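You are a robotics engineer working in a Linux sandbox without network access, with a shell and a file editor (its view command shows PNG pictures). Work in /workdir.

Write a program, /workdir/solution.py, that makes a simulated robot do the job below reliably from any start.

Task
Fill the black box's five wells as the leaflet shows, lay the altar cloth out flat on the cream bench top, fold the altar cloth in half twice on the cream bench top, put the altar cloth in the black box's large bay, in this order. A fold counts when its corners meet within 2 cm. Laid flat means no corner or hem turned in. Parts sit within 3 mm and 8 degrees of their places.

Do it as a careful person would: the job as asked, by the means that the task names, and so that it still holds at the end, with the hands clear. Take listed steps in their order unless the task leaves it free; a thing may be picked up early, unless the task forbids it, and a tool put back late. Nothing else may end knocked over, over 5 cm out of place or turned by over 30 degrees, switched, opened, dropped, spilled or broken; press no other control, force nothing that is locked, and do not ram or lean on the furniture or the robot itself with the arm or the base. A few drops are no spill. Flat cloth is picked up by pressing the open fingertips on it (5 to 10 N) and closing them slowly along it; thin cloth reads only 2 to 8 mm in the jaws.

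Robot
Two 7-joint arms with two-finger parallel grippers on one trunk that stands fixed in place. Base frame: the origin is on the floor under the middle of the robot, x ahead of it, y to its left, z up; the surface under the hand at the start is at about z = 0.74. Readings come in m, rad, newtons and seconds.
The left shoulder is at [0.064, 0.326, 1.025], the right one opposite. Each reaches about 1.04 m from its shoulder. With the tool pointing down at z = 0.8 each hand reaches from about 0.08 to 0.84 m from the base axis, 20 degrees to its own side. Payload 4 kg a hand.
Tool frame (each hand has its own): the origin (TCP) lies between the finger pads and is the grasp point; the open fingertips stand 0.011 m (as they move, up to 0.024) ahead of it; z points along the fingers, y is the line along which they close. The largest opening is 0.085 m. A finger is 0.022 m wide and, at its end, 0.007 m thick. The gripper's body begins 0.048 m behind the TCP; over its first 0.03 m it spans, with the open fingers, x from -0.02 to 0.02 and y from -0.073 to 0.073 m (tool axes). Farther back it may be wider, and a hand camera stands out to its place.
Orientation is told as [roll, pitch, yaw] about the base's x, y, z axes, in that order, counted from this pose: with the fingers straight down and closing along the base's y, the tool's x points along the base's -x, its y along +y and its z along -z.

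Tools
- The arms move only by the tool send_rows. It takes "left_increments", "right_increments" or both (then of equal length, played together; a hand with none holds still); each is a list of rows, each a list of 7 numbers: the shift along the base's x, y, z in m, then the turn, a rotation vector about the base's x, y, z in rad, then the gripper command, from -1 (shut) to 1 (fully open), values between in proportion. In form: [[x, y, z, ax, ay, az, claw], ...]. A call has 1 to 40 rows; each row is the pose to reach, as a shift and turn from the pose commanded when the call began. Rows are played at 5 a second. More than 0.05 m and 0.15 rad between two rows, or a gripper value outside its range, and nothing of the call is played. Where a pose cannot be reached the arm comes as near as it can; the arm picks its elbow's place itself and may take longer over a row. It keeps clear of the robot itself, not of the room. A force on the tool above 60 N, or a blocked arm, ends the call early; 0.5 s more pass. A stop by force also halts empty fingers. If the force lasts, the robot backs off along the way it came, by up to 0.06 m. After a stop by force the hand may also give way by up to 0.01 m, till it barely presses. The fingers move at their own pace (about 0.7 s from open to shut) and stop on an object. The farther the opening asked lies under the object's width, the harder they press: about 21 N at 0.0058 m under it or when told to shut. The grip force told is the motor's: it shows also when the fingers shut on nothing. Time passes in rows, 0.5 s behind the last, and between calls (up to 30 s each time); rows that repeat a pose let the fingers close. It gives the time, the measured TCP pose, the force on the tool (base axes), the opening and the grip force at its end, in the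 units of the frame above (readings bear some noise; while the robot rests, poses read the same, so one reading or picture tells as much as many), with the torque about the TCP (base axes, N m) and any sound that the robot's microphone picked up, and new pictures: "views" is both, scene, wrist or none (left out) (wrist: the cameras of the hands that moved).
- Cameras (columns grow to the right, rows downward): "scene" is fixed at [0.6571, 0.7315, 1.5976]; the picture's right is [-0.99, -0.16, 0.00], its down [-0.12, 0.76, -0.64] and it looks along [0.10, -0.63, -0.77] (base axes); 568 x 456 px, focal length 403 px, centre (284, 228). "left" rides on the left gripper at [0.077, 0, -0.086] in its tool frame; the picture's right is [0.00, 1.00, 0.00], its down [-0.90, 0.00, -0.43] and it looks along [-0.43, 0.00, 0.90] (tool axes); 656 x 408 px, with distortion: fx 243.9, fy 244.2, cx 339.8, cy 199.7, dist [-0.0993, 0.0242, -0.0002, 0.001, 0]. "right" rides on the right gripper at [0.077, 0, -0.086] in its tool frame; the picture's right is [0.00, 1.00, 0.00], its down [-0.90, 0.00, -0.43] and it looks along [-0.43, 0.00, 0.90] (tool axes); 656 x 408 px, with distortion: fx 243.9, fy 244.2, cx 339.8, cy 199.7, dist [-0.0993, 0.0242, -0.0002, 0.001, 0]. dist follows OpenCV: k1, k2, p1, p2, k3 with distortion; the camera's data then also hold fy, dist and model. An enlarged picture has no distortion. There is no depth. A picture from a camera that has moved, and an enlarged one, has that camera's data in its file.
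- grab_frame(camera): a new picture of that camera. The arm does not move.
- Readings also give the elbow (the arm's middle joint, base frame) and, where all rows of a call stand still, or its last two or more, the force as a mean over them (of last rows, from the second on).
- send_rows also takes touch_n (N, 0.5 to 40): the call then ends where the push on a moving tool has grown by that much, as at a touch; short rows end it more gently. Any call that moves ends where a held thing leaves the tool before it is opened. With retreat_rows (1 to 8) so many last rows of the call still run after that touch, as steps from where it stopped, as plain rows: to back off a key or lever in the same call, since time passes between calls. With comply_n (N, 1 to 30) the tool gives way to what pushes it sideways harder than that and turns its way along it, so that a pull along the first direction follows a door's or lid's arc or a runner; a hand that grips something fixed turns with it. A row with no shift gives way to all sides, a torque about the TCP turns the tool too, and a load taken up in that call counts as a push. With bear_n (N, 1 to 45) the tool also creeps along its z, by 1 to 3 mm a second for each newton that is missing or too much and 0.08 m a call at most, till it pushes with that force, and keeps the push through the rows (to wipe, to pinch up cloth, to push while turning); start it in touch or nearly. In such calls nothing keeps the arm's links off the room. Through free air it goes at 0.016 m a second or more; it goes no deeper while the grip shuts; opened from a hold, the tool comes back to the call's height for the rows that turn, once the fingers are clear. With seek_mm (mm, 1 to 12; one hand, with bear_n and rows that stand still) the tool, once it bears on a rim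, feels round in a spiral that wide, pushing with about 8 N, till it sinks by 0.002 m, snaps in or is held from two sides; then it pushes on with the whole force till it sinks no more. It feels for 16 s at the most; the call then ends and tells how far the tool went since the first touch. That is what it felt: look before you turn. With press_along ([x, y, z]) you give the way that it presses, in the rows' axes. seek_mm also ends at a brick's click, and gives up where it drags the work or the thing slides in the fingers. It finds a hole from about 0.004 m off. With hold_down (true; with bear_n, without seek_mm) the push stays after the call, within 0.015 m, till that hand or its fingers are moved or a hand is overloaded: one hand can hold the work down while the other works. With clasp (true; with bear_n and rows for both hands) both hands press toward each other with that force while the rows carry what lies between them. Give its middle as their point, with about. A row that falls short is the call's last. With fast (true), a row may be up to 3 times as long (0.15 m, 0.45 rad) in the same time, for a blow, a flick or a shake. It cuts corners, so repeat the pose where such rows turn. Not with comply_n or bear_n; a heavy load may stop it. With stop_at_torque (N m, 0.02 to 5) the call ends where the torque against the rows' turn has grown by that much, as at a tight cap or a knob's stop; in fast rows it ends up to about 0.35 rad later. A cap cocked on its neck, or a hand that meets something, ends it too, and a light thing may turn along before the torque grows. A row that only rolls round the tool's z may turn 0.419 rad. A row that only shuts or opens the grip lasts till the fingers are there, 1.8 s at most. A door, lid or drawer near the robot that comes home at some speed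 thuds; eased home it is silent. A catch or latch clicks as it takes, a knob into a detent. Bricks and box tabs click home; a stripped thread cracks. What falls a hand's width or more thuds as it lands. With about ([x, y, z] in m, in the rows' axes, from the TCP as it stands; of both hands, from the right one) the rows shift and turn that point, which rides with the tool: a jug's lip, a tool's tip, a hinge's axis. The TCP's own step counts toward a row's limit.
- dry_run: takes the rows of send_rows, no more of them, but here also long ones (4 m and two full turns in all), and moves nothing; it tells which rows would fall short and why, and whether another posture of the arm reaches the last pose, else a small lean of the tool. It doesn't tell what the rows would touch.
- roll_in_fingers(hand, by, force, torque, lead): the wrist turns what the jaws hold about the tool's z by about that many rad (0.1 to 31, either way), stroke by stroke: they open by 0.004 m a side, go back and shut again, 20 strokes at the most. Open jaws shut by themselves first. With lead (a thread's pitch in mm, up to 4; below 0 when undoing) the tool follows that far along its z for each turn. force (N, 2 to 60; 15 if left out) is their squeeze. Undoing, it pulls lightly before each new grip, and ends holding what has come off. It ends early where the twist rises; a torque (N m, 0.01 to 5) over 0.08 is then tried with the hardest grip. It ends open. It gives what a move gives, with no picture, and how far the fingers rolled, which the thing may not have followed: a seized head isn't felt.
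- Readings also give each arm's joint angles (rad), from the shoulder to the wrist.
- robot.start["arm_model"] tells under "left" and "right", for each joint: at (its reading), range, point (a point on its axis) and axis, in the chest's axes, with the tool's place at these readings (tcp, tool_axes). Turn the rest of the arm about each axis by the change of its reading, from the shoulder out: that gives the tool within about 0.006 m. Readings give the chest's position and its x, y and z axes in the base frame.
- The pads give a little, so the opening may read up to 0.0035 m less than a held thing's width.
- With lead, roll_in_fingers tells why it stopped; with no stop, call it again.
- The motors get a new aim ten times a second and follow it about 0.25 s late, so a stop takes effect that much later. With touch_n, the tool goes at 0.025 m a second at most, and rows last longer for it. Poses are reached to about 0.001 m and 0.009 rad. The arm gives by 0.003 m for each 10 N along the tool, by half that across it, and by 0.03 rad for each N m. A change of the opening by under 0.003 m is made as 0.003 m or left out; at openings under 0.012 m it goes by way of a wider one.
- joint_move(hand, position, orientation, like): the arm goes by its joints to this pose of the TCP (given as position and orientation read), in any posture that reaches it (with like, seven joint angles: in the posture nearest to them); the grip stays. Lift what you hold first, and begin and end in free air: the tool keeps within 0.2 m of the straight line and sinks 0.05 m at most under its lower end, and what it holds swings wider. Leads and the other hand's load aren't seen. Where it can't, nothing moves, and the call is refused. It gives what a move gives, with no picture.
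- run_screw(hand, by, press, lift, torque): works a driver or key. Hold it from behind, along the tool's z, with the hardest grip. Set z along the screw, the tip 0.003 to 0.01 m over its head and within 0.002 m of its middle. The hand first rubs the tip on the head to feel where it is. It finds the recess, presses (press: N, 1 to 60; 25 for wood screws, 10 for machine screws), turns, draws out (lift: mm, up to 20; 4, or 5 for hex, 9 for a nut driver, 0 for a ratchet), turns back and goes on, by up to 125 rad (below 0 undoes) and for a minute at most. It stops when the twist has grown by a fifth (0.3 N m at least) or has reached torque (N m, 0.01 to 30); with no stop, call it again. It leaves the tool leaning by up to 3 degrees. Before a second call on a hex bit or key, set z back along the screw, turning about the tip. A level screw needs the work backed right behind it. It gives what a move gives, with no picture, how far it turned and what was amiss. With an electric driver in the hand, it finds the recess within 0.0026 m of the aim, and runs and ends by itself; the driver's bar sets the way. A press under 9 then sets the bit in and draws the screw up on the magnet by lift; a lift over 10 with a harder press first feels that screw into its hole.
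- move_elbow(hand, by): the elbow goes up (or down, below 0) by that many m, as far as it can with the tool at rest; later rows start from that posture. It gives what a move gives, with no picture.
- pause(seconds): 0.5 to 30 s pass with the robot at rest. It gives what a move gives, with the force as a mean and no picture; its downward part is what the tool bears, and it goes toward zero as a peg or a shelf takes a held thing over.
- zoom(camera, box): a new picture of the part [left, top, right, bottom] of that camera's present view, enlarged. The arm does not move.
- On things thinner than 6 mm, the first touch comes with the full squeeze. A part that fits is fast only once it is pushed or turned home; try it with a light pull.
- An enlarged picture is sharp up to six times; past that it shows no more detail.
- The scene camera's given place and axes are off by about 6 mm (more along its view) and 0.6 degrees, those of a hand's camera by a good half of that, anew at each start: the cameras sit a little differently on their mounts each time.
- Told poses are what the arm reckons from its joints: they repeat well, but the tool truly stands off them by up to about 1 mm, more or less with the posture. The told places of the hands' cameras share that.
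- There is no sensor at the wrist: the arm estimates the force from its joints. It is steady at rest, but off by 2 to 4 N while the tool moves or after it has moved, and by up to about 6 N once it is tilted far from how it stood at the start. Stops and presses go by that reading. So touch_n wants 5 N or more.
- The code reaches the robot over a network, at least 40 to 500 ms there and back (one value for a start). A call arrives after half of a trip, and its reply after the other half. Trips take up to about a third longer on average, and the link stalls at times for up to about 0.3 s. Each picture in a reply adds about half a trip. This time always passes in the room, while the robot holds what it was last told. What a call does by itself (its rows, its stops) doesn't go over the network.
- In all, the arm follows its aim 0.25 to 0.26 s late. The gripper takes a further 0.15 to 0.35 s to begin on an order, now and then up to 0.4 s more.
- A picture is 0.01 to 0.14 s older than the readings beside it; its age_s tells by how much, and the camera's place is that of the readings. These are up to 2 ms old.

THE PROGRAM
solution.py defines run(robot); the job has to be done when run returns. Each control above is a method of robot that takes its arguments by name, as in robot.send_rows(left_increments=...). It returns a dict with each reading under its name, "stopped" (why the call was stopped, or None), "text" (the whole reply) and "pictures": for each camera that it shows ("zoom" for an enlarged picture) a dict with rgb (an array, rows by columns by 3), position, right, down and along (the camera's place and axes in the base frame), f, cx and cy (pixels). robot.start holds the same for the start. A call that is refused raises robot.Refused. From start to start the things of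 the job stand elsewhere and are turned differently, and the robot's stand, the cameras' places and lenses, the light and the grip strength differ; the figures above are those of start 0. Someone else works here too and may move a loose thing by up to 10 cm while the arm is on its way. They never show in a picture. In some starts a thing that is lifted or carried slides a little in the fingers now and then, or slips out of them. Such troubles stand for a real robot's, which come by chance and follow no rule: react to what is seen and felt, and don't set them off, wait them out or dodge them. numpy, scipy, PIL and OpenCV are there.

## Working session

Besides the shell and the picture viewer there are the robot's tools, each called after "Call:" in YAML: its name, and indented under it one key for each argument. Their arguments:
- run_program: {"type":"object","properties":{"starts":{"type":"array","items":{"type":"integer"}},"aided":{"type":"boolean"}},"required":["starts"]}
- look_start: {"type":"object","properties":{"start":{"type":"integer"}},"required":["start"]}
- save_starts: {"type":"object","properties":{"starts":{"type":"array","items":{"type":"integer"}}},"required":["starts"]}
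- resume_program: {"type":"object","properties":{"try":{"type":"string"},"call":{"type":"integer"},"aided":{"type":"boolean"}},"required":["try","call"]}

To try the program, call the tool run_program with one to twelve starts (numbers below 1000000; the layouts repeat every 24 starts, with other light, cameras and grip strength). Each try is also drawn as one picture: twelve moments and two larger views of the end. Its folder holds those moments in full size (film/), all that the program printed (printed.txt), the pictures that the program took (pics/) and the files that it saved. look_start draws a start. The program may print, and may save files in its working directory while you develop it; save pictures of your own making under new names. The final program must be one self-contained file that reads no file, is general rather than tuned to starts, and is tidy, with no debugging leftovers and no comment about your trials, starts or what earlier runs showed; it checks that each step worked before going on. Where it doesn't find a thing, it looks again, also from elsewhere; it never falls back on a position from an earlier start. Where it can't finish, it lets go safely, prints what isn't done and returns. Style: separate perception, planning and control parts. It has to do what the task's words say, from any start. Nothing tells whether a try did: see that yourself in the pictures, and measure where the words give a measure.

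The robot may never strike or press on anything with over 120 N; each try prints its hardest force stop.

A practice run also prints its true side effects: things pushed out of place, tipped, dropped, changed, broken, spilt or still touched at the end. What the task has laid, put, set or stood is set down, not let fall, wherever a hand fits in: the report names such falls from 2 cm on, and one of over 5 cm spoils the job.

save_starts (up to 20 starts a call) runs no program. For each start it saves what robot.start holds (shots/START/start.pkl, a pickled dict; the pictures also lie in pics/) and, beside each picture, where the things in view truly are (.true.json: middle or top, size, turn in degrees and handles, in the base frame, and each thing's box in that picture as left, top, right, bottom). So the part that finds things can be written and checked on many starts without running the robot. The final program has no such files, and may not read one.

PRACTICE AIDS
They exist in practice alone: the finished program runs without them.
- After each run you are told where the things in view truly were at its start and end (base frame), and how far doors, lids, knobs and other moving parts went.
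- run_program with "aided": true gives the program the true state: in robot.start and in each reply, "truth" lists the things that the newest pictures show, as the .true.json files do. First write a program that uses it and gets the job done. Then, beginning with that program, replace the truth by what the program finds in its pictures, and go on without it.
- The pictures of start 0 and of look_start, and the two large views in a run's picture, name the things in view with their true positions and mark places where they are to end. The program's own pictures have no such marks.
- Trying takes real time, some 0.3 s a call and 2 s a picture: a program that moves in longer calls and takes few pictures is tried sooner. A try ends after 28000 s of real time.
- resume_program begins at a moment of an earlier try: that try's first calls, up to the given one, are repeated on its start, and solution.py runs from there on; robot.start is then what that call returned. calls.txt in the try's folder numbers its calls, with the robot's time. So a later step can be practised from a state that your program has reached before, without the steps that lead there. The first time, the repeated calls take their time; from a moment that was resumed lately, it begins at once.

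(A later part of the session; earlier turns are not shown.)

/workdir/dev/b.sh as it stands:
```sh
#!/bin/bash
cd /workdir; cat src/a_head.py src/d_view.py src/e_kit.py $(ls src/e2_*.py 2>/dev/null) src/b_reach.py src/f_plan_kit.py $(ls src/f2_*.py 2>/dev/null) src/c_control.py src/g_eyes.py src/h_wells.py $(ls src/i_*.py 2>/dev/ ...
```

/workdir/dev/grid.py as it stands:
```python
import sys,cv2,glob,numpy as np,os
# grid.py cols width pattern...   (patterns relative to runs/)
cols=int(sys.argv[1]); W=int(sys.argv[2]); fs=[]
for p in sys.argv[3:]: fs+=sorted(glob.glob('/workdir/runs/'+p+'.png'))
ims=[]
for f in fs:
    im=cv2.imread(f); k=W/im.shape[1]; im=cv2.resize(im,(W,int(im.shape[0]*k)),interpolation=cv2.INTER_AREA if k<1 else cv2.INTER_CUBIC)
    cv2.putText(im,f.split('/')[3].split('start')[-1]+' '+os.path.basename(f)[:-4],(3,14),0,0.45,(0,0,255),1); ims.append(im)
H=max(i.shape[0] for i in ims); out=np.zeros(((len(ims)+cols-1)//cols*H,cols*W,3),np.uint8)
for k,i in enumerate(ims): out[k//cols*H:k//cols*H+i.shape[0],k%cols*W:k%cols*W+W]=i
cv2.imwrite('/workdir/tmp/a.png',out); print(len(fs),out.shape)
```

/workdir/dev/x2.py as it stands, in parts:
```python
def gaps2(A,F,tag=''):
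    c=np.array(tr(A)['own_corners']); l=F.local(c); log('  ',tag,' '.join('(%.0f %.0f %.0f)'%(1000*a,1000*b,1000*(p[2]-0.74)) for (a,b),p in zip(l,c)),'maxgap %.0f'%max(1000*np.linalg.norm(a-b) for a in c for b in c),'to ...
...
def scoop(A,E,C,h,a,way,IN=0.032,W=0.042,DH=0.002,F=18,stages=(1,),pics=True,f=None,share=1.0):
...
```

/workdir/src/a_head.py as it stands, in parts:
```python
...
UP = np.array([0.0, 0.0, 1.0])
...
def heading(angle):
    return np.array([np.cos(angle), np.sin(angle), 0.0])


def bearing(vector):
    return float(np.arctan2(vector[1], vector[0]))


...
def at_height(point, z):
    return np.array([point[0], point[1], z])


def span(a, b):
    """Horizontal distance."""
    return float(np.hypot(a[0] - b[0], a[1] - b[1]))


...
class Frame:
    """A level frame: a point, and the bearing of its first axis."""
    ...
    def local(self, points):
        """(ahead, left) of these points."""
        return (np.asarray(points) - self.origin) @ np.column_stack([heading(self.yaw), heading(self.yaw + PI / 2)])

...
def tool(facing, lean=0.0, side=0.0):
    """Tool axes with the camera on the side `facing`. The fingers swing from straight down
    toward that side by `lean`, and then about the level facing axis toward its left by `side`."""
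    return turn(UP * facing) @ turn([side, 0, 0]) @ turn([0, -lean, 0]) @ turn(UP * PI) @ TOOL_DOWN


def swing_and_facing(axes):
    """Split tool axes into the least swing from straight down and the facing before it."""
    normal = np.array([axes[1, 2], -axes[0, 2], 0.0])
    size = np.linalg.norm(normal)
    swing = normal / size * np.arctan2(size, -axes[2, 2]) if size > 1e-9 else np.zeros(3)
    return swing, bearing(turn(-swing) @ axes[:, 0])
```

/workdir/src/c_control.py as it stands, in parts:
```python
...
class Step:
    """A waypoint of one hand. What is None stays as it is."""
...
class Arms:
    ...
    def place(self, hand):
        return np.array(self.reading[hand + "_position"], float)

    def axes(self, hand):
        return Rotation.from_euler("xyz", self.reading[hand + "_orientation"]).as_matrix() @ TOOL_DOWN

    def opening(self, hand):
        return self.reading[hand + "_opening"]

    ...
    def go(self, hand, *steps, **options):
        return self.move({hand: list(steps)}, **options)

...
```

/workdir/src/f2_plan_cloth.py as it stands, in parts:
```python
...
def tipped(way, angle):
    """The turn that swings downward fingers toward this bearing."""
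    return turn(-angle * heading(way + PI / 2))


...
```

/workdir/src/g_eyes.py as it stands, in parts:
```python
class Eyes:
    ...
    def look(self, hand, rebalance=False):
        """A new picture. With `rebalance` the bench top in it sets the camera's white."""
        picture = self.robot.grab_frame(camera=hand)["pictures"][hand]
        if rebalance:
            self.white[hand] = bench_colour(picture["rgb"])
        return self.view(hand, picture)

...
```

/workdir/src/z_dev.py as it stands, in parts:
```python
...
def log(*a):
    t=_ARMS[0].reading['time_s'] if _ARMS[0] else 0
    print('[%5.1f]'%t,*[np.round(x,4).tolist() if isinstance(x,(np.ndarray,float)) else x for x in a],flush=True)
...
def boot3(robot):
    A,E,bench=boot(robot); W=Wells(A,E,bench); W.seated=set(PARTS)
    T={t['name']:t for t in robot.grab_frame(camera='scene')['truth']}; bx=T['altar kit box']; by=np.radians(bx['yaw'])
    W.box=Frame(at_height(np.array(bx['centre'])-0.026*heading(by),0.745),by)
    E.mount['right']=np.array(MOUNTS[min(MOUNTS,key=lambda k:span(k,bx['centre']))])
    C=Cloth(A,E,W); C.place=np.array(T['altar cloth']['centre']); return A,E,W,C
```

View /workdir/tmp/a.png

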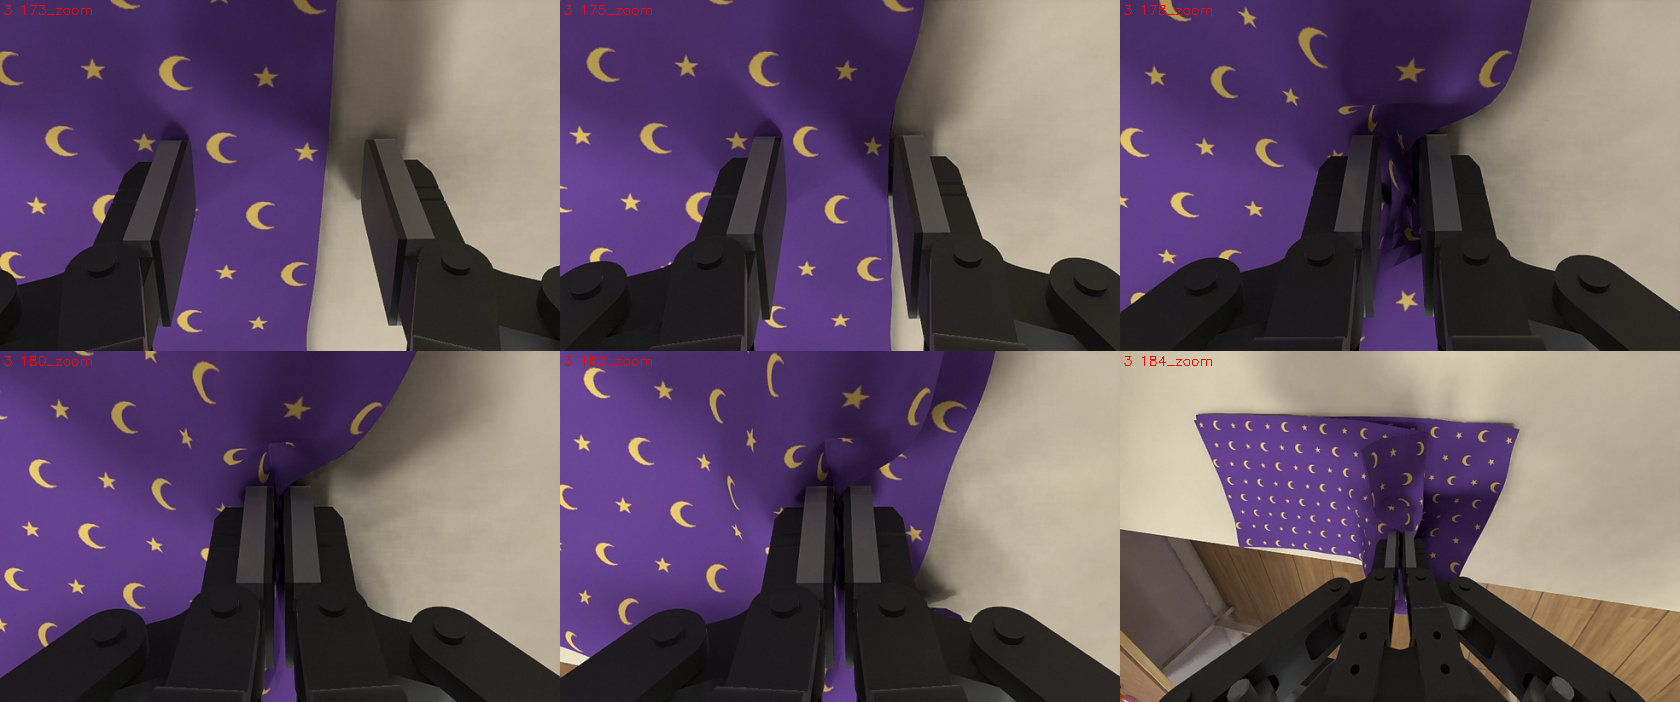

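```bash
cd /workdir; ls -d runs/0[1-4]* | tr '\n' ' '; for k in 10 11 12 13 14 15 16 17 18 19; do echo "== e$k"; cut -c1-220 dev/e$k.py | head -4; done
```

```text
runs/010_start9 runs/011_start9 runs/012_start9 runs/013_start9 runs/014_start12 runs/014_start18 runs/014_start19 runs/014_start9 runs/015_start9 runs/016_start9 runs/017_start9 runs/018_start9 runs/019_start9 runs/020_start9 runs/021_start9 runs/022_start9 runs/023_start9 runs/024_start9 runs/025_start9 runs/026_start9 runs/027_start9 runs/028_start9 runs/029_start9 runs/030_start9 runs/031_start9 runs/032_start9 runs/033_start9 runs/034_start9 runs/035_start9 runs/036_start0 runs/036_start1 runs/036_start16 runs/036_start2 runs/037_start3 runs/037_start4 runs/037_start5 runs/038_start4 runs/039_start9 runs/040_start10 runs/040_start3 runs/040_start6 runs/040_start7 runs/040_start8 runs/041_start4 runs/042_start3 runs/043_start3 runs/044_start3 runs/045_start3 runs/046_start3 runs/047_start3 runs/048_start3 runs/049_start3 == e10
def pin(x,h,p,R,w,f,n):
    x.go(**{h:[([p[0],p[1],0.80],R,G(w)),([p[0],p[1],0.771],)]},say=False)
    x.go(**{h:[(None,None,None,2)]},bear_n=f,say=False); z=x.last[h+'_position'][2]; t=x.last['time_s']; F=x.last[h+'_contact_force'][2]
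    x.go(**{h:[(None,None,None,1),(None,None,-1,n),(None,None,None,1)]},bear_n=f,say=False)
== e11
def run(robot):
    x=X(robot); x.pic('left'); c=show(x,'start')
    T={2:[0.52,0.0,0],3:[0.83,0.0,0],0:[0.83,0.31,0],1:[0.52,0.31,0]}
    x.go(left=[([0.65,0.25,0.85],tool(PI,0.3,0))],say=False)
== e12
import os
DIN=0.011; O=-0.002; W=0.04; ENDLEAN=1.35; BACK=0.008; ZE=0.764
def tipoff(l): return 0.022*np.sin(l)-0.011*np.cos(l)
def run(robot):
== e13
def tipoff(l): return 0.022*np.sin(l)-0.011*np.cos(l)
def run(robot):
    x=X(robot); x.last=robot.pause(seconds=0.5); c=show(x,'start')
    d=unit(c[0]+c[3]-c[1]-c[2]); e=np.array([-d[1],d[0],0]); a=ang(d)   # e points left
== e14
def run(robot):
    x=X(robot); x.last=robot.pause(seconds=0.5); c=show(x,'start')
    d=unit(c[0]+c[3]-c[1]-c[2]); e=np.array([-d[1],d[0],0]); a=ang(d)   # e points left
    RL=tool(a+PI/2,LEAN,a-PI/2); RR=tool(a-PI/2,LEAN,a+PI/2)
== e15
def run(robot):
    x=X(robot); x.last=robot.pause(seconds=0.5); c=show(x,'start'); x.say(['left','right'])
    pl,pr=x.pose('left')[0],x.pose('right')[0]; span=np.linalg.norm((pl-pr)[:2]); e=unit(pl-pr); d=np.array([e[1],-e[0],0]); m=(pl+pr)/2
    m=m+d*0.08
== e16
def run(robot):
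    x=X(robot); x.last=robot.pause(seconds=0.5); c=show(x,'start')
    d=unit(c[0]+c[3]-c[1]-c[2]); e=np.array([-d[1],d[0],0]); a=ang(d)   # e points left
    RL=tool(a+PI/2,LEAN,a-PI/2); RR=tool(a-PI/2,LEAN,a+PI/2)
== e17
def run(robot):
    x=X(robot); x.last=robot.pause(seconds=0.5); c=show(x,'start')
    e=unit(c[0]+c[1]-c[2]-c[3]); d=np.array([e[1],-e[0],0]); a=ang(d)
    N=c.mean(0); C=N-d*0.152
== e18
def run(robot):
    x=X(robot); x.last=robot.pause(seconds=0.5); c=show(x,'start')
    p,R=x.pose('left'); d=np.array([1.,0,0]); e=np.array([0,1.,0]); a=0
    x.go(right=[([0.62,-0.2,0.90],tool(PI+0.6,0.7,1.3),1)],say=False)
== e19
def run(robot):
    x=X(robot); x.last=robot.pause(seconds=0.5); c=show(x,'start')
    p,R=x.pose('left'); d=np.array([1.,0,0]); e=np.array([0,1.,0]); a=0
    x.go(right=[([0.62,-0.2,0.90],tool(PI+0.6,0.7,1.3),1)],say=False)
```

```bash
cd /workdir; ls -lt --time-style=+%H:%M dev/e*.py | awk '{print $6,$7}' | tr '\n' ' '; echo; ls -ldt --time-style=+%H:%M runs/0[0-3]* | awk '{print $6,$7}' | tr '\n' ' '
```

```text
14:35 dev/e47.py 14:29 dev/e46.py 14:17 dev/e45.py 13:58 dev/e44.py 13:50 dev/e43.py 12:45 dev/e42.py 12:33 dev/e41.py 12:24 dev/e40.py 12:11 dev/e32.py 12:04 dev/e31.py 11:43 dev/e30.py 11:31 dev/e26.py 11:23 dev/e25.py 11:16 dev/e24.py 11:10 dev/e23.py 11:08 dev/e22.py 10:58 dev/e21.py 10:53 dev/e20.py 10:50 dev/e19.py 10:45 dev/e18.py 10:39 dev/e17.py 10:31 dev/e16.py 10:25 dev/e15.py 10:21 dev/e14.py 10:15 dev/e13.py 10:09 dev/e12.py 09:54 dev/e11.py 09:47 dev/e8.py 09:21 dev/e10.py 09:17 dev/e9.py 09:11 dev/e7.py 09:08 dev/e6.py 09:02 dev/e5.py 08:59 dev/e4.py 08:56 dev/e3.py 08:52 dev/e2.py 08:50 dev/e1.py 
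12:27 runs/039_start9 12:16 runs/038_start4 12:10 runs/037_start4 12:09 runs/037_start5 12:09 runs/037_start3 12:02 runs/036_start16 12:02 runs/036_start0 12:01 runs/036_start1 12:01 runs/036_start2 11:46 runs/035_start9 11:37 runs/034_start9 11:30 runs/033_start9 11:21 runs/032_start9 11:14 runs/031_start9 11:10 runs/030_start9 11:07 runs/029_start9 11:02 runs/028_start9 10:57 runs/027_start9 10:53 runs/026_start9 10:49 runs/025_start9 10:45 runs/024_start9 10:36 runs/023_start9 10:29 runs/022_start9 10:25 runs/021_start9 10:22 runs/020_start9 10:18 runs/019_start9 10:13 runs/018_start9 10:08 runs/017_start9 09:59 runs/016_start9 09:50 runs/015_start9 09:46 runs/014_start9 09:44 runs/014_start18 09:43 runs/014_start19 09:40 runs/014_start12 09:20 runs/013_start9 09:17 runs/012_start9 09:14 runs/011_start9 09:10 runs/010_start9 09:08 runs/009_start9 09:05 runs/008_start9 09:02 runs/007_start9 08:58 runs/006_start9 08:54 runs/005_start9 08:51 runs/004_start9 08:48 runs/003_start13 
```

```bash
cd /workdir; for k in 20 21 22 23 24 25 26; do echo "== e$k"; cut -c1-200 dev/e$k.py | tail -n +2 | head -16; done; for r in 027 028 029 030; do echo == $r; cut -c1-170 runs/${r}_start9/printed.txt | grep -v "^ *$" | head -24; done
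```

```text
== e20
    x=X(robot); x.last=robot.pause(seconds=0.5); c=show(x,'start')
    e=unit(c[0]+c[1]-c[2]-c[3]); d=np.array([e[1],-e[0],0]); a=ang(d)
    N=c.mean(0); C=N-d*0.152
    R=tool(PI+a,0.7,a)
    x.go(right=[([0.52,0.05,0.86],R,G(0.045))],left=[([0.70,0.25,0.92],tool(PI),G(0.06))],say=False)
    pin(x,'right',C+d*(0.014-tipoff(0.7)),R,0.045); c=show(x,'pinched')
    p=x.pose('right')[0]
    x.go(right=[(p+d*0.02+[0,0,H],tool(PI+a,0.45,a))],v=0.015,say=False); c=show(x,'up'); print(gaps(c),x.last['right_opening'])
    g,n=ridge_end(x,'right'); print('ridge',g,n); x.pic('left')
    r=(n-g)/np.linalg.norm(n-g); sl=np.arcsin(-r[2]); q=n-r*0.022; lb=0.15
    RB=tool(PI+ang(r),-lb,ang(r)); zb=RB[:,2]
    x.go(left=[(q-zb*0.06,RB),(q+zb*DEEP,)],say=False,v=0.03); x.pic('left')
    x.go(left=[(None,None,-1,4),(None,None,None,1)]); c=show(x,'B'); print(gaps(c)); x.pic('left')
    pa,pb=x.pose('right')[0],x.pose('left')[0]; span=np.linalg.norm(pa-pb); print('span',span,'slope',sl)
    m=(pa+pb)/2; m[2]=0.945; m[0]+=0.01; m[1]-=0.03
    RA=tool(PI+a,0.6,a); RB=tool(PI+a,0,a)
== e21
    x=X(robot); x.last=robot.pause(seconds=0.5); c=show(x,'start')
    e=unit(c[0]+c[1]-c[2]-c[3]); d=np.array([e[1],-e[0],0]); a=ang(d)
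    N=c.mean(0); C=N-d*0.152
    R=tool(PI+a,0.5,a); RB=tool(PI+a,-0.1,a)
    x.go(right=[([0.45,-0.05,0.86],R,G(0.045))],left=[([0.67,0.15,0.86],RB,G(0.045))],say=False)
    pin(x,'left',N-d*0.015+d*0.009*-1,RB,0.045,f=F); c=show(x,'B pinched'); x.pic('left'); x.pic('right')
    pb=x.pose('left')[0]
    C=pb-d*0.128
    pin(x,'right',C+d*(0.018-tipoff(0.5)),R,0.045,f=F); c=show(x,'A pinched'); x.pic('left'); x.pic('right')
    pa,pb=x.pose('right')[0],x.pose('left')[0]; span=np.linalg.norm(pa-pb); print('span',span)
    m=(pa+pb)/2; m[2]=0.935
    x.go(right=[(m-d*span/2,None,None,8)],left=[(m+d*span/2,None,None,8)],say=False,views='wrist'); c=show(x,'hang'); print(gaps(c))
    t=m+e*0.22; t[2]=0.775
    P=[m+(t-m)*f for f in np.linspace(0,1,15)[1:]]
    x.go(right=[(q-d*span/2,None,None,1) for q in P],left=[(q+d*span/2,None,None,1) for q in P],say=False); c=show(x,'down'); print(gaps(c))
    x.go(**{h:[(None,None,G(0.03),1),(None,None,None,2),(x.pose(h)[0]+[0,0.01,0.08],)] for h in('left','right')},say=False); c=show(x,'released'); print(gaps(c))
== e22
    x=X(robot); x.last=robot.pause(seconds=0.5); c=show(x,'start')
    e=unit(c[0]+c[1]-c[2]-c[3]); d=np.array([e[1],-e[0],0]); a=ang(d)
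    M=c.mean(0)-d*0.076
    R=tool(PI+a)
    x.go(right=[([0.5,-0.22,0.88],tool(PI+0.9,0.8,1.2),1)],left=[([0.62,0.1,0.86],R,G(0.045))],say=False)
    pin(x,"left",M,R,0.075,f=F,n=7); c=show(x,'pinched'); x.pic('left')
    if x.last['left_opening']<0.004: return
    m=x.pose('left')[0]; m[2]=0.93
    x.go(left=[(m,)],v=0.025,say=False); c=show(x,'hang'); print(gaps(c)); x.pic('left'); x.pic('right')
    R=tool(PI/2)
    x.go(left=[([0.46,0.1,0.93],R),([0.46,0.1,0.80],)],say=False); c=show(x,'front'); print(gaps(c))
    x.go(left=[([0.55,0.1,0.795],),([0.70,0.1,0.775],)],v=0.02,say=False); c=show(x,'down'); print(gaps(c)); x.pic('left')
    x.go(left=[(None,None,G(0.03),1),(None,None,None,2),([0.71,0.1,0.86],)],say=False); c=show(x,'released'); print(gaps(c))
    x.go(left=[([0.63,0.1,0.87],tool(PI),1)],say=False); x.pic('left')
F=22
== e23
    x=X(robot); x.last=robot.pause(seconds=0.5); c=show(x,'start')
    m=x.pose('left')[0]; m[2]=0.93
    x.go(left=[(m,)],v=0.025); c=show(x,'hang'); print(gaps(c)); x.pic('left'); x.pic('right')
    R=tool(PI/2)
    x.go(left=[([0.46,0.1,0.93],R),([0.46,0.1,0.80],)],say=False); c=show(x,'front'); print(gaps(c))
    x.go(left=[([0.55,0.1,0.795],),([0.70,0.1,0.775],)],v=0.02); c=show(x,'down'); print(gaps(c)); x.pic('left')
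    x.go(left=[(None,None,G(0.03),1),(None,None,None,2),([0.71,0.1,0.86],)],say=False); c=show(x,'released'); print(gaps(c))
    x.go(left=[([0.63,0.1,0.87],tool(PI),1)],say=False); x.pic('left')
== e24
    x=X(robot); x.last=robot.pause(seconds=0.5); c=show(x,'start'); x.say(['left','right'])
    d=np.array([1.,0,0]); e=np.array([0,1.,0])
    pa,pb=x.pose('right')[0],x.pose('left')[0]; span=np.linalg.norm(pa-pb); RA=x.pose('right')[1]; RB=x.pose('left')[1]
    RO=rot(d*0.3); RA=RO@RA; RB=RO@RB
    def both(P,**k):
        x.go(right=[(q-d*span/2,RA,None,n) for q,n in P],left=[(q+d*span/2,RB,None,n) for q,n in P],say=False,**k); c=show(x,'  '); print('    ',gaps(c))
    X0=0.62
    both([(np.array([X0,0.27,0.935]),8),(np.array([X0,0.27,0.908]),3)])
    both([(np.array([X0,0.15,0.875]),6)],views='wrist')
    both([(np.array([X0,-0.02,0.775]),10)],views='wrist')
    x.go(**{h:[(None,None,G(0.03),1),(None,None,None,2),(x.pose(h)[0]+[0,-0.02,0.08],)] for h in('left','right')},say=False); c=show(x,'released'); print(gaps(c))
    x.go(left=[([0.65,0.06,0.89],tool(PI),1)],right=[([0.5,-0.15,0.92],)],say=False); x.pic('left')
== e25
    x=X(robot); x.last=robot.pause(seconds=0.5); c=show(x,'start'); x.say(['left','right'])
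    d=np.array([1.,0,0]); e=np.array([0,1.,0])
    pa,pb=x.pose('right')[0],x.pose('left')[0]; RA=x.pose('right')[1]; RB=x.pose('left')[1]
    x.go(right=[(pa+[0,0,UP],None,None,3)],left=[(pb+[0,0,UP],None,None,3)],say=False); show(x,'up'); x.pic('left')
    x.go(left=[(None,None,G(0.045),1),(None,None,None,1)],say=False); x.pic('left'); x.pic('right')
    x.go(left=[([pb[0]+0.008,pb[1],0.772],None,None,3),(None,None,-1,4),(None,None,None,1)]); show(x,'regrip'); x.pic('left'); x.pic('right')
    pa,pb=x.pose('right')[0],x.pose('left')[0]; span=np.linalg.norm((pa-pb)[:2]); dz=np.array([0,0,(pa[2]-pb[2])/2*0.7])
    def both(P,**k):
        x.go(right=[(q-d*span/2+dz,RA,None,n) for q,n in P],left=[(q+d*span/2-dz,RB,None,n) for q,n in P],say=False,**k); c=show(x,'  '); print('    ',gaps(c),x.last['left_opening'],x.last['right_open
    X0=0.62
    both([(np.array([X0,0.05,0.915]),8)],views='wrist')
    RO=rot(-d*0.3); RA=RO@RA; RB=RO@RB
    both([(np.array([X0,0.06,0.90]),3),(np.array([X0,0.16,0.87]),5),(np.array([X0,0.30,0.785]),8),(np.array([X0,0.35,0.782]),3)],views='wrist')
    x.go(**{h:[(None,None,G(0.03),1),(None,None,None,2),(x.pose(h)[0]+[0,0.03,0.08],)] for h in('left','right')},say=False); c=show(x,'released'); print(gaps(c))
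    x.go(left=[([0.65,0.27,0.89],tool(PI),1)],right=[([0.5,-0.05,0.92],)],say=False); x.pic('left')
UP=0.022
== e26
    x=X(robot); x.last=robot.pause(seconds=0.5); c=show(x,'start'); 
    pic=x.pic('left'); m=purple(pic['rgb']); v,u=np.nonzero(cv2.morphologyEx(m,cv2.MORPH_OPEN,np.ones((3,3))))
    o=np.array(pic['position']); P=np.array([o+r*(0.746-o[2])/r[2] for r in (ray(pic,a,b) for a,b in list(zip(u,v))[::7])])
    (cx,cy),(w,h),an=cv2.minAreaRect((P[:,:2]*1000).astype(np.float32)); print(cx,cy,w,h,an)
    an=np.radians((an+45)%90-45); d=dirv(an); e=dirv(an+PI/2); ctr=np.array([cx,cy,0])/1000; ext=((P-ctr)@e).max()
    R=tool(an+PI/2,0.35,an-PI/2)
    x.go(left=[(ctr+e*ext+[0,0,0.86],R)],say=False)
    pin(x,'left',ctr+e*(ext-0.018+tipoff(0.35)),R,0.05,f=25); c=show(x,'pinched'); print(gaps(c)); x.pic('left')
    p=x.pose('left')[0]
    x.go(left=[(p+[0,0.02,0.07],)],v=0.02,say=False); c=show(x,'up'); print(gaps(c)); x.pic('left')
    x.go(left=[(p+[0,0.02,0.17],tool(an+PI/2))],v=0.02,say=False); c=show(x,'hang'); print(gaps(c)); x.pic('left'); x.pic('right')
    x.go(left=[(p+[0,0.02,0.15],),(p+[0,0.12,0.11],),(p+[0,0.25,0.005],R)],v=0.025,say=False); c=show(x,'down'); print(gaps(c))
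    p=x.pose('left')[0]
    x.go(left=[(None,None,G(0.05),1),(None,None,None,2),(p+[0,0.01,0.08],)],say=False); c=show(x,'released'); print(gaps(c))
    x.go(left=[(p+[0,-0.07,0.12],tool(PI),1)],say=False); x.pic('left')
== 027
start open 0.5 (0.690 0.222 0.745) (0.685 0.215 0.744) (0.691 -0.101 0.741) (0.694 -0.095 0.743) sides [0.009 0.316 0.007 0.317]
pin right 0.0028 6.2
pinched open 0.45 (0.673 0.213 0.747) (0.675 0.209 0.745) (0.662 -0.098 0.741) (0.665 -0.092 0.742) sides [0.005 0.307 0.007 0.305]
up open 0.34 (0.655 0.191 0.744) (0.658 0.188 0.744) (0.586 -0.086 0.741) (0.591 -0.082 0.743) sides [0.004 0.283 0.007 0.28 ]
gaps 01:0.004 23:0.007 0.0024
ridge [0.5743574  0.05808571 0.84478619] [0.67183431 0.07472606 0.73601877]
  !! 9 None {'left': np.float64(0.016)} []
#11 t=249.2 stop: None | l p[0.6622, 0.0657, 0.7666] o[0.019, -0.129, -2.976] F[0.9, -4.6, 26.6] op0.0076 ff32
  !! 11 None {'left': np.float64(0.01)} []
B open 0.3 (0.678 0.154 0.745) (0.680 0.151 0.744) (0.584 -0.085 0.741) (0.591 -0.082 0.742) sides [0.004 0.255 0.008 0.252]
gaps 01:0.004 23:0.008
span 0.12579860889532926 slope 0.8329431235983761
  !! 13 None {'left': np.float64(0.024), 'right': np.float64(0.001)} []
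hang open 0.13 (0.708 0.065 0.804) (0.705 0.038 0.803) (0.610 0.013 0.741) (0.622 0.023 0.747) sides [0.027 0.116 0.017 0.111]
gaps 01:0.027 23:0.017
down open 0.3 (0.711 0.184 0.741) (0.693 0.159 0.741) (0.641 0.082 0.741) (0.645 0.094 0.743) sides [0.031 0.093 0.013 0.112]
gaps 01:0.031 12:0.093 13:0.081 23:0.013
released open 0.32 (0.710 0.183 0.741) (0.694 0.159 0.741) (0.641 0.080 0.741) (0.645 0.091 0.743) sides [0.029 0.095 0.012 0.113]
gaps 01:0.029 12:0.095 13:0.084 23:0.012
== 028
start open 0.5 (0.690 0.222 0.745) (0.685 0.215 0.744) (0.691 -0.101 0.741) (0.694 -0.095 0.743) sides [0.009 0.316 0.007 0.317]
pin left 0.0032 36.3
B pinched open 0.46 (0.713 0.194 0.746) (0.707 0.189 0.744) (0.716 -0.074 0.741) (0.719 -0.068 0.742) sides [0.008 0.263 0.007 0.262]
pin right 0.006 17.7
A pinched open 0.43 (0.711 0.194 0.746) (0.707 0.189 0.744) (0.701 -0.079 0.741) (0.702 -0.075 0.742) sides [0.007 0.268 0.004 0.269]
span 0.09733211186448176
  !! 14 None {'left': np.float64(0.001), 'right': np.float64(0.013)} []
hang open 0.11 (0.704 0.085 0.780) (0.703 0.078 0.775) (0.713 0.069 0.770) (0.709 0.043 0.785) sides [0.009 0.014 0.03  0.043]
gaps 01:0.009 02:0.021 03:0.043 12:0.014 13:0.037 23:0.030
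down open 0.24 (0.697 0.175 0.741) (0.692 0.149 0.741) (0.705 0.145 0.741) (0.703 0.150 0.743) sides [0.026 0.014 0.006 0.026]
gaps 01:0.026 02:0.031 03:0.026 12:0.014 13:0.011 23:0.006
released open 0.25 (0.698 0.174 0.741) (0.694 0.148 0.741) (0.708 0.142 0.741) (0.706 0.146 0.743) sides [0.026 0.015 0.005 0.029]
gaps 01:0.026 02:0.034 03:0.029 12:0.015 13:0.012 23:0.005
== 029
start open 0.5 (0.690 0.222 0.745) (0.685 0.215 0.744) (0.691 -0.101 0.741) (0.694 -0.095 0.743) sides [0.009 0.316 0.007 0.317]
pin left 0.0028 6.5
pinched open 0.44 (0.692 0.203 0.746) (0.687 0.197 0.744) (0.698 -0.082 0.741) (0.701 -0.076 0.741) sides [0.008 0.279 0.007 0.279]
  !! 7 None {'left': np.float64(0.012)} []
hang open 0.17 (0.683 0.087 0.765) (0.576 0.118 0.751) (0.644 -0.034 0.741) (0.677 0.051 0.761) sides [0.112 0.167 0.093 0.037]
gaps 03:0.037 23:0.093
front open 0.12 (0.482 0.065 0.663) (0.513 0.133 0.764) (0.450 0.146 0.531) (0.425 0.061 0.629) sides [0.126 0.242 0.132 0.066]
gaps 03:0.066
down open 0.31 (0.556 0.035 0.741) (0.482 0.157 0.738) (0.455 0.144 0.745) (0.557 0.037 0.743) sides [0.143 0.031 0.148 0.003]
gaps 03:0.003 12:0.031
released open 0.33 (0.556 0.035 0.741) (0.482 0.157 0.738) (0.455 0.144 0.745) (0.556 0.037 0.744) sides [0.143 0.031 0.147 0.004]
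gaps 03:0.004 12:0.031
== 030
start open 0.5 (0.690 0.222 0.745) (0.685 0.215 0.744) (0.691 -0.101 0.741) (0.694 -0.095 0.743) sides [0.009 0.316 0.007 0.317]
pin left 0.0028 36.3
pinched open 0.39 (0.679 0.194 0.746) (0.677 0.190 0.745) (0.689 -0.078 0.741) (0.694 -0.062 0.742) sides [0.005 0.268 0.017 0.256]
```

```bash
cd /workdir; for r in 031 032 033 034; do echo == $r; cut -c1-170 runs/${r}_start9/printed.txt | grep -v "^ *$" | head -26; done; tail -22 runs/048_start3/printed.txt | cut -c1-220
```

```text
== 031
start open 0.39 (0.679 0.194 0.746) (0.677 0.190 0.745) (0.689 -0.078 0.741) (0.694 -0.062 0.742) sides [0.005 0.268 0.017 0.256]
#1 t=239.8 stop: None | l p[0.6137, 0.0596, 0.9212] o[0.002, 0.0, -3.118] F[0.2, -0.2, 0.1] op0.0028 ff36
  !! 1 None {'left': np.float64(0.01)} []
hang open 0.14 (0.658 0.108 0.775) (0.614 0.098 0.758) (0.652 0.026 0.741) (0.691 0.037 0.781) sides [0.048 0.083 0.057 0.079]
gaps 01:0.048 02:0.089 03:0.079 12:0.083 23:0.057
front open 0.17 (0.514 0.047 0.741) (0.491 0.168 0.638) (0.445 0.076 0.596) (0.423 0.028 0.662) sides [0.161 0.111 0.085 0.122]
gaps 23:0.085
#5 t=248.0 stop: None | l p[0.6993, 0.1001, 0.7753] o[0.002, 0.0, 1.571] F[-0.2, 0.0, 0.2] op0.0024 ff37
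down open 0.32 (0.641 0.050 0.741) (0.560 0.189 0.741) (0.525 0.067 0.741) (0.595 0.004 0.741) sides [0.161 0.127 0.094 0.065]
gaps 03:0.065 23:0.094
released open 0.33 (0.641 0.050 0.741) (0.560 0.189 0.741) (0.524 0.067 0.741) (0.594 0.003 0.741) sides [0.161 0.127 0.095 0.066]
gaps 03:0.066 23:0.095
== 032
start open 0.11 (0.706 0.084 0.780) (0.704 0.076 0.775) (0.714 0.067 0.770) (0.708 0.032 0.785) sides [0.01  0.014 0.039 0.052]
#0 t=253.9 stop: None | l p[0.6676, 0.0598, 0.9341] o[0.014, -0.083, -3.122] F[-0.6, -0.2, 0.7] op0.0032 ff36 | r p[0.5666, 0.0547, 0.9234] o[-0.002, 0.499, -3.124] F[-1.
   open 0.12 (0.700 0.294 0.757) (0.694 0.294 0.750) (0.710 0.280 0.743) (0.695 0.246 0.753) sides [0.009 0.022 0.038 0.048]
     gaps 01:0.009 02:0.022 03:0.048 12:0.022 13:0.048 23:0.038
   open 0.15 (0.708 0.215 0.748) (0.704 0.221 0.746) (0.710 0.217 0.743) (0.707 0.171 0.741) sides [0.007 0.008 0.046 0.045]
     gaps 01:0.007 02:0.006 03:0.045 12:0.008 13:0.050 23:0.046
  !! 3 None {'left': np.float64(0.088), 'right': np.float64(0.078)} ['left hand out of reach, approached as far as the arm can: row 6 (row 6: joint 4 at its end (1 is at 
   open 0.22 (0.708 0.170 0.749) (0.703 0.177 0.749) (0.709 0.176 0.744) (0.714 0.142 0.741) sides [0.009 0.008 0.034 0.03 ]
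     gaps 01:0.009 02:0.008 03:0.030 12:0.008 13:0.038 23:0.034
  !! 4 None {'left': np.float64(0.072), 'right': np.float64(0.055)} ['left hand out of reach, approached as far as the arm can: row 4 (row 4: joint 4 at its end (1 is at 
released open 0.28 (0.708 0.172 0.749) (0.703 0.179 0.749) (0.709 0.177 0.744) (0.714 0.143 0.741) sides [0.009 0.008 0.034 0.031]
gaps 01:0.009 02:0.007 03:0.031 12:0.008 13:0.038 23:0.034
== 033
start open 0.43 (0.711 0.194 0.746) (0.707 0.189 0.744) (0.701 -0.079 0.741) (0.702 -0.075 0.742) sides [0.007 0.268 0.004 0.269]
#0 t=251.2 stop: None | l p[0.6677, 0.0582, 0.7676] o[0.014, -0.084, -3.122] F[-1.5, 0.0, 2.1] op0.0032 ff37 | r p[0.5705, 0.0606, 0.7681] o[-0.012, 0.511, -3.128] F[0.2,
  !! 1 None {'left': np.float64(0.002), 'right': np.float64(0.012)} []
up open 0.42 (0.706 0.192 0.747) (0.704 0.189 0.745) (0.703 -0.079 0.741) (0.704 -0.074 0.742) sides [0.004 0.268 0.005 0.266]
#6 t=264.6 stop: None | l p[0.6759, 0.058, 0.7728] o[0.016, -0.084, -3.122] F[-0.1, -1.0, 2.8] op0.0041 ff36
regrip open 0.4 (0.717 0.170 0.746) (0.713 0.169 0.744) (0.717 -0.055 0.741) (0.717 -0.054 0.743) sides [0.005 0.224 0.002 0.224]
   open 0.09 (0.702 0.072 0.767) (0.700 0.064 0.765) (0.708 0.050 0.764) (0.704 0.037 0.768) sides [0.008 0.016 0.014 0.035]
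     gaps 01:0.008 02:0.023 03:0.035 12:0.016 13:0.027 23:0.014 0.0041 0.0036
  !! 10 None {'left': np.float64(0.108), 'right': np.float64(0.117)} ['right hand out of reach, approached as far as the arm can: row 13 (row 13: joint 4 at its end (1 is
   open 0.2 (0.719 0.160 0.741) (0.714 0.149 0.741) (0.723 0.149 0.742) (0.722 0.154 0.746) sides [0.012 0.009 0.006 0.008]
     gaps 01:0.012 02:0.012 03:0.008 12:0.009 13:0.011 23:0.006 0.0041 0.0036
  !! 11 None {'left': np.float64(0.057), 'right': np.float64(0.077)} ['right hand out of reach, approached as far as the arm can: row 4 (row 4: joint 4 at its end (1 is a
released open 0.27 (0.719 0.159 0.741) (0.714 0.148 0.741) (0.722 0.147 0.741) (0.721 0.151 0.747) sides [0.012 0.008 0.007 0.01 ]
gaps 01:0.012 02:0.012 03:0.010 12:0.008 13:0.010 23:0.007
== 034
start open 0.27 (0.719 0.159 0.741) (0.714 0.148 0.741) (0.722 0.147 0.741) (0.721 0.151 0.747) sides [0.012 0.008 0.007 0.01 ]
626.69677734375 215.7877197265625 156.78492736816406 153.39895629882812 10.548850059509277
pin left 0.0076 11.3
pinched open 0.22 (0.723 0.160 0.741) (0.718 0.150 0.741) (0.726 0.148 0.742) (0.721 0.162 0.746) sides [0.011 0.008 0.015 0.006]
gaps 01:0.011 02:0.012 03:0.006 12:0.008 13:0.013 23:0.015
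up open 0.21 (0.719 0.209 0.741) (0.716 0.198 0.741) (0.724 0.196 0.741) (0.702 0.217 0.746) sides [0.011 0.008 0.031 0.019]
gaps 01:0.011 02:0.014 03:0.019 12:0.008 13:0.024 23:0.031
hang open 0.16 (0.587 0.371 0.759) (0.674 0.299 0.741) (0.703 0.302 0.741) (0.647 0.243 0.800) sides [0.114 0.029 0.1   0.147]
gaps 12:0.029 13:0.086
down open 0.27 (0.581 0.421 0.741) (0.624 0.317 0.741) (0.635 0.295 0.741) (0.701 0.421 0.741) sides [0.113 0.025 0.142 0.12 ]
gaps 12:0.025
released open 0.28 (0.579 0.421 0.741) (0.627 0.317 0.741) (0.640 0.297 0.744) (0.702 0.428 0.745) sides [0.115 0.024 0.145 0.123]
gaps 12:0.024
[223.3] hang open 0.08 top 0.928 (0.727 0.128 0.772) (0.747 -0.184 0.772) (0.761 -0.186 0.771) (0.749 0.124 0.769) 01:313 02:316 03:23 12:14 13:308 23:310
[227.7] laid open 0.49 top 0.765 (0.684 0.134 0.743) (0.692 -0.183 0.745) (0.692 -0.187 0.748) (0.695 0.127 0.743) 01:317 02:321 03:13 12:5 13:310 23:314
[230.7] released open 0.53 top 0.759 (0.684 0.134 0.743) (0.692 -0.182 0.745) (0.692 -0.187 0.748) (0.695 0.127 0.743) 01:316 02:321 03:13 12:6 13:309 23:314
[234.6] survey [0.6183, -0.0285, 0.7436] area 0.4878 sure 0.6625
[234.6]  open 0.53 top 0.759 (0.684 0.134 0.743) (0.692 -0.182 0.745) (0.692 -0.187 0.748) (0.695 0.127 0.743) 01:316 02:321 03:13 12:6 13:309 23:314
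[234.6] neat? [0.3154, 0.1566, 0.3225, 0.1565] 0.0053 [[0.5382, 0.1317], [0.5403, -0.1837], [0.6967, -0.1889], [0.6947, 0.1336]]
[234.6] plan second_fold {'left': ([0.5573, -0.0232], -0.01, np.float64(0.5)), 'right': ([0.6757, -0.0244], -0.01, np.float64(0.05))} Frame(origin=array([5.80000000e-01, 5.55111512e-16, 7.40000000e-01]), yaw=np.float64(0
[239.5] lies on 315 [0.001, 0.002, 0.0035]
[252.3] pinch {'left': [0.0059, -0.0065, 0.0023, 0.0031, np.float64(24.8)], 'right': [0.0041, 0.0015, 0.0023, 0.0023, np.float64(25.4)]}
[253.6] eased [0.002, 0.0023]
[253.6]  open 0.43 top 0.763 (0.686 0.116 0.742) (0.703 -0.159 0.747) (0.702 -0.155 0.747) (0.699 0.081 0.742) 01:276 02:272 03:37 12:4 13:240 23:236
[259.0] regrip [0.002, 0.002]
[259.0]  open 0.45 top 0.763 (0.673 0.133 0.743) (0.702 -0.160 0.746) (0.701 -0.155 0.746) (0.690 0.102 0.741) 01:294 02:289 03:35 12:5 13:262 23:257
[264.6] hang open 0.16 top 0.911 (0.807 0.055 0.742) (0.702 0.001 0.745) (0.807 -0.067 0.755) (0.824 -0.068 0.763) 01:118 02:123 03:126 12:125 13:141 23:19
[268.3] laid open 0.31 top 0.785 (0.783 0.098 0.741) (0.659 0.012 0.745) (0.716 -0.067 0.741) (0.718 -0.066 0.742) 01:151 02:178 03:176 12:97 13:98 23:2
[271.9] released open 0.33 top 0.785 (0.785 0.098 0.742) (0.659 0.012 0.746) (0.717 -0.067 0.741) (0.719 -0.066 0.742) 01:153 02:178 03:177 12:98 13:98 23:2
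[275.6] survey [0.6602, 0.0332, 0.7482] area 0.3099 sure 1.0
[275.6]  open 0.33 top 0.785 (0.785 0.098 0.742) (0.659 0.012 0.746) (0.717 -0.067 0.741) (0.719 -0.066 0.742) 01:153 02:178 03:177 12:98 13:98 23:2
[275.6] neat? [0.2599, 0.1596, 0.1808, 0.0872] 0.0615 [[0.7083, 0.1498], [0.5537, -0.059], [0.7131, -0.0668], [0.7806, 0.1009]]
[275.6] stop division by zero
[275.6] end open 0.33 top 0.785 (0.785 0.098 0.742) (0.659 0.012 0.746) (0.717 -0.067 0.741) (0.719 -0.066 0.742) 01:153 02:178 03:177 12:98 13:98 23:2
[275.6] cpu 2.993 real 498.4751
```

```bash
cd /workdir; cat >> dev/x2.py <<'EOF'
def carry(A,E,C,h,a,b,IN,T1=0.35,ALLOW=0.0,ZE=0.775,OPEN=0.06,pics=True):
    way=bearing(b-a); d=heading(way); Fr=Frame(b,way); f=swing_and_facing(A.axes(h))[1]
    L=span(a,b)/2-IN; m=(a+b)/2; P=lambda s,z:at_height(m+d*s,z); H=0.76+L
    A.go(h,Step(P(-0.6*L,0.76+0.68*L),tool(f)),Step(P(0,H)),speed=0.025); log('apex',A.opening(h)); gaps2(A,Fr,'apex'); pics and E.look(h)
    A.go(h,Step(P(0.6*L,0.76+0.6*L),tipped(way,-T1)@tool(f)),Step(P(L-ALLOW+0.02*np.sin(T1),ZE)),speed=0.02); log('down',Fr.local(A.place(h)),A.opening(h)); gaps2(A,Fr,'down'); pics and E.look(h)
    A.go(h,Step(A.place(h)+d*OPEN/2+0.008*UP,opening=OPEN,rows=4),Step()); gaps2(A,Fr,'opened'); pics and E.look(h)
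    A.go(h,Step(A.place(h)+0.04*d+0.03*UP,rows=3),Step(P(0.06,0.89)-0.06*heading(f),tool(f,0.3),0.085)); E.look(h); gaps2(A,Fr,'end')
EOF
cat > dev/e47.py <<'EOF'
Q=np.array([[0.559,0.2917,.743],[0.5598,-0.0244,.743],[0.7187,-0.028,.743],[0.7139,0.2908,.743]])
def run(robot):
    A,E,W,C=boot3(robot); h='left'
    a,b=(Q[1]+Q[2])/2,(Q[3]+Q[0])/2
    Fr=scoop(A,E,C,h,a,bearing(b-a),IN=0.058,W=0.068,F=11,stages=(0.5,1))
    if A.opening(h)>0.0027: carry(A,E,C,h,a,b,0.058)
    log('real',_time.time()-_T0)
EOF
cat dev/x2.py dev/e47.py > dev/t.py; dev/b.sh t
```

```text
(no output)
```

Call:
resume_program:
  try: "049_start3"
  call: 131
  aided: true

```text
start 3: the program ran to its end; ended at 263 s after 22 calls; force stops 0; side effects: none; picture: runs/051_start3/film.png
truly, at the start (base frame, m): altar kit box middle [0.769, -0.378, 0.757], turned -93.0 degrees; votive candle middle [0.592, -0.322, 0.769], turned -90.0 degrees; moon oil bottle middle [0.654, -0.118, 0.779], turned -130.0 degrees; rose salt jar middle [0.582, -0.438, 0.771], turned -107.0 degrees; jade point middle [0.616, -0.261, 0.776], turned -88.0 degrees; incense tube middle [0.617, -0.381, 0.772], turned -115.0 degrees; altar cloth middle [0.727, 0.349, 0.761], its own corners [[0.628, 0.423, 0.742], [0.646, 0.276, 0.741], [0.698, 0.228, 0.741], [0.849, 0.38, 0.741]], 33% lying open; cream bench top top [0.9, 0.05, 0.74], turned -180.0 degrees; black box's large bay top [0.77, -0.352, 0.744], turned 177.0 degrees
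truly, at the end (base frame, m): altar kit box middle [0.769, -0.377, 0.757], turned -93.0 degrees; votive candle middle [0.844, -0.486, 0.781], turned -90.0 degrees; moon oil bottle middle [0.802, -0.483, 0.791], turned -128.0 degrees; rose salt jar middle [0.761, -0.481, 0.783], turned -107.0 degrees; jade point middle [0.721, -0.479, 0.788], turned -63.0 degrees; incense tube middle [0.681, -0.477, 0.784], turned -115.0 degrees; altar cloth middle [0.638, 0.221, 0.746], its own corners [[0.712, 0.298, 0.741], [0.709, 0.276, 0.746], [0.709, 0.3, 0.745], [0.717, 0.293, 0.741]], 26% lying open; cream bench top top [0.9, 0.05, 0.74], turned -180.0 degrees; black box's large bay top [0.771, -0.351, 0.744], turned 177.0 degrees
[246.5] bear 0.7566 [-2.2, -1.3, 10.4] [0.55, -0.01, -0.08]
[249.4] closing 0.5 [0.0378, -0.0015] 0.7639 0.0308 [-0.7, -3.6, 12.4] [0.44, 0.04, -0.02]
[252.3] closing 1 [0.0525, 0.0002] 0.7642 0.0031 [-1.3, -5.6, 11.4] [0.16, -0.31, -0.06]
[252.3]    closed (315 -72 1) (19 -54 13) (16 -54 13) (311 -76 1) maxgap 300 top 0.774
[253.9] up 0.0031
[253.9]    up (320 -72 1) (25 -54 32) (21 -55 31) (316 -77 1) maxgap 301 top 0.792
[256.2] apex 0.0031
[256.2]    apex (2 -72 1) (-180 -66 107) (-182 -69 108) (-2 -77 1) maxgap 213 top 0.871
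[258.7] down [-0.0512, -0.0004] 0.0031
[258.7]    down (3 -74 1) (-80 -65 33) (-73 -73 30) (-2 -78 1) maxgap 89 top 0.785
[260.6]    opened (6 -76 1) (-16 -72 6) (7 -73 8) (1 -81 1) maxgap 23 top 0.774
[263.0]    end (6 -76 1) (-16 -72 6) (8 -73 5) (1 -81 1) maxgap 24 top 0.774
[263.0] real 95.818
```

```bash
cd /workdir; ls runs/051_start3/pics | grep png | tr '\n' ' '; python3 dev/grid.py 4 480 '051_start3/pics/1[789]*[tm]'
```

```text
166_zoom.png 168_left.png 168_right.png 169_scene.png 174_zoom.png 176_zoom.png 179_zoom.png 181_zoom.png 183_left.png 185_left.png 187_left.png 189_left.png 8 (602, 1920, 3)
```

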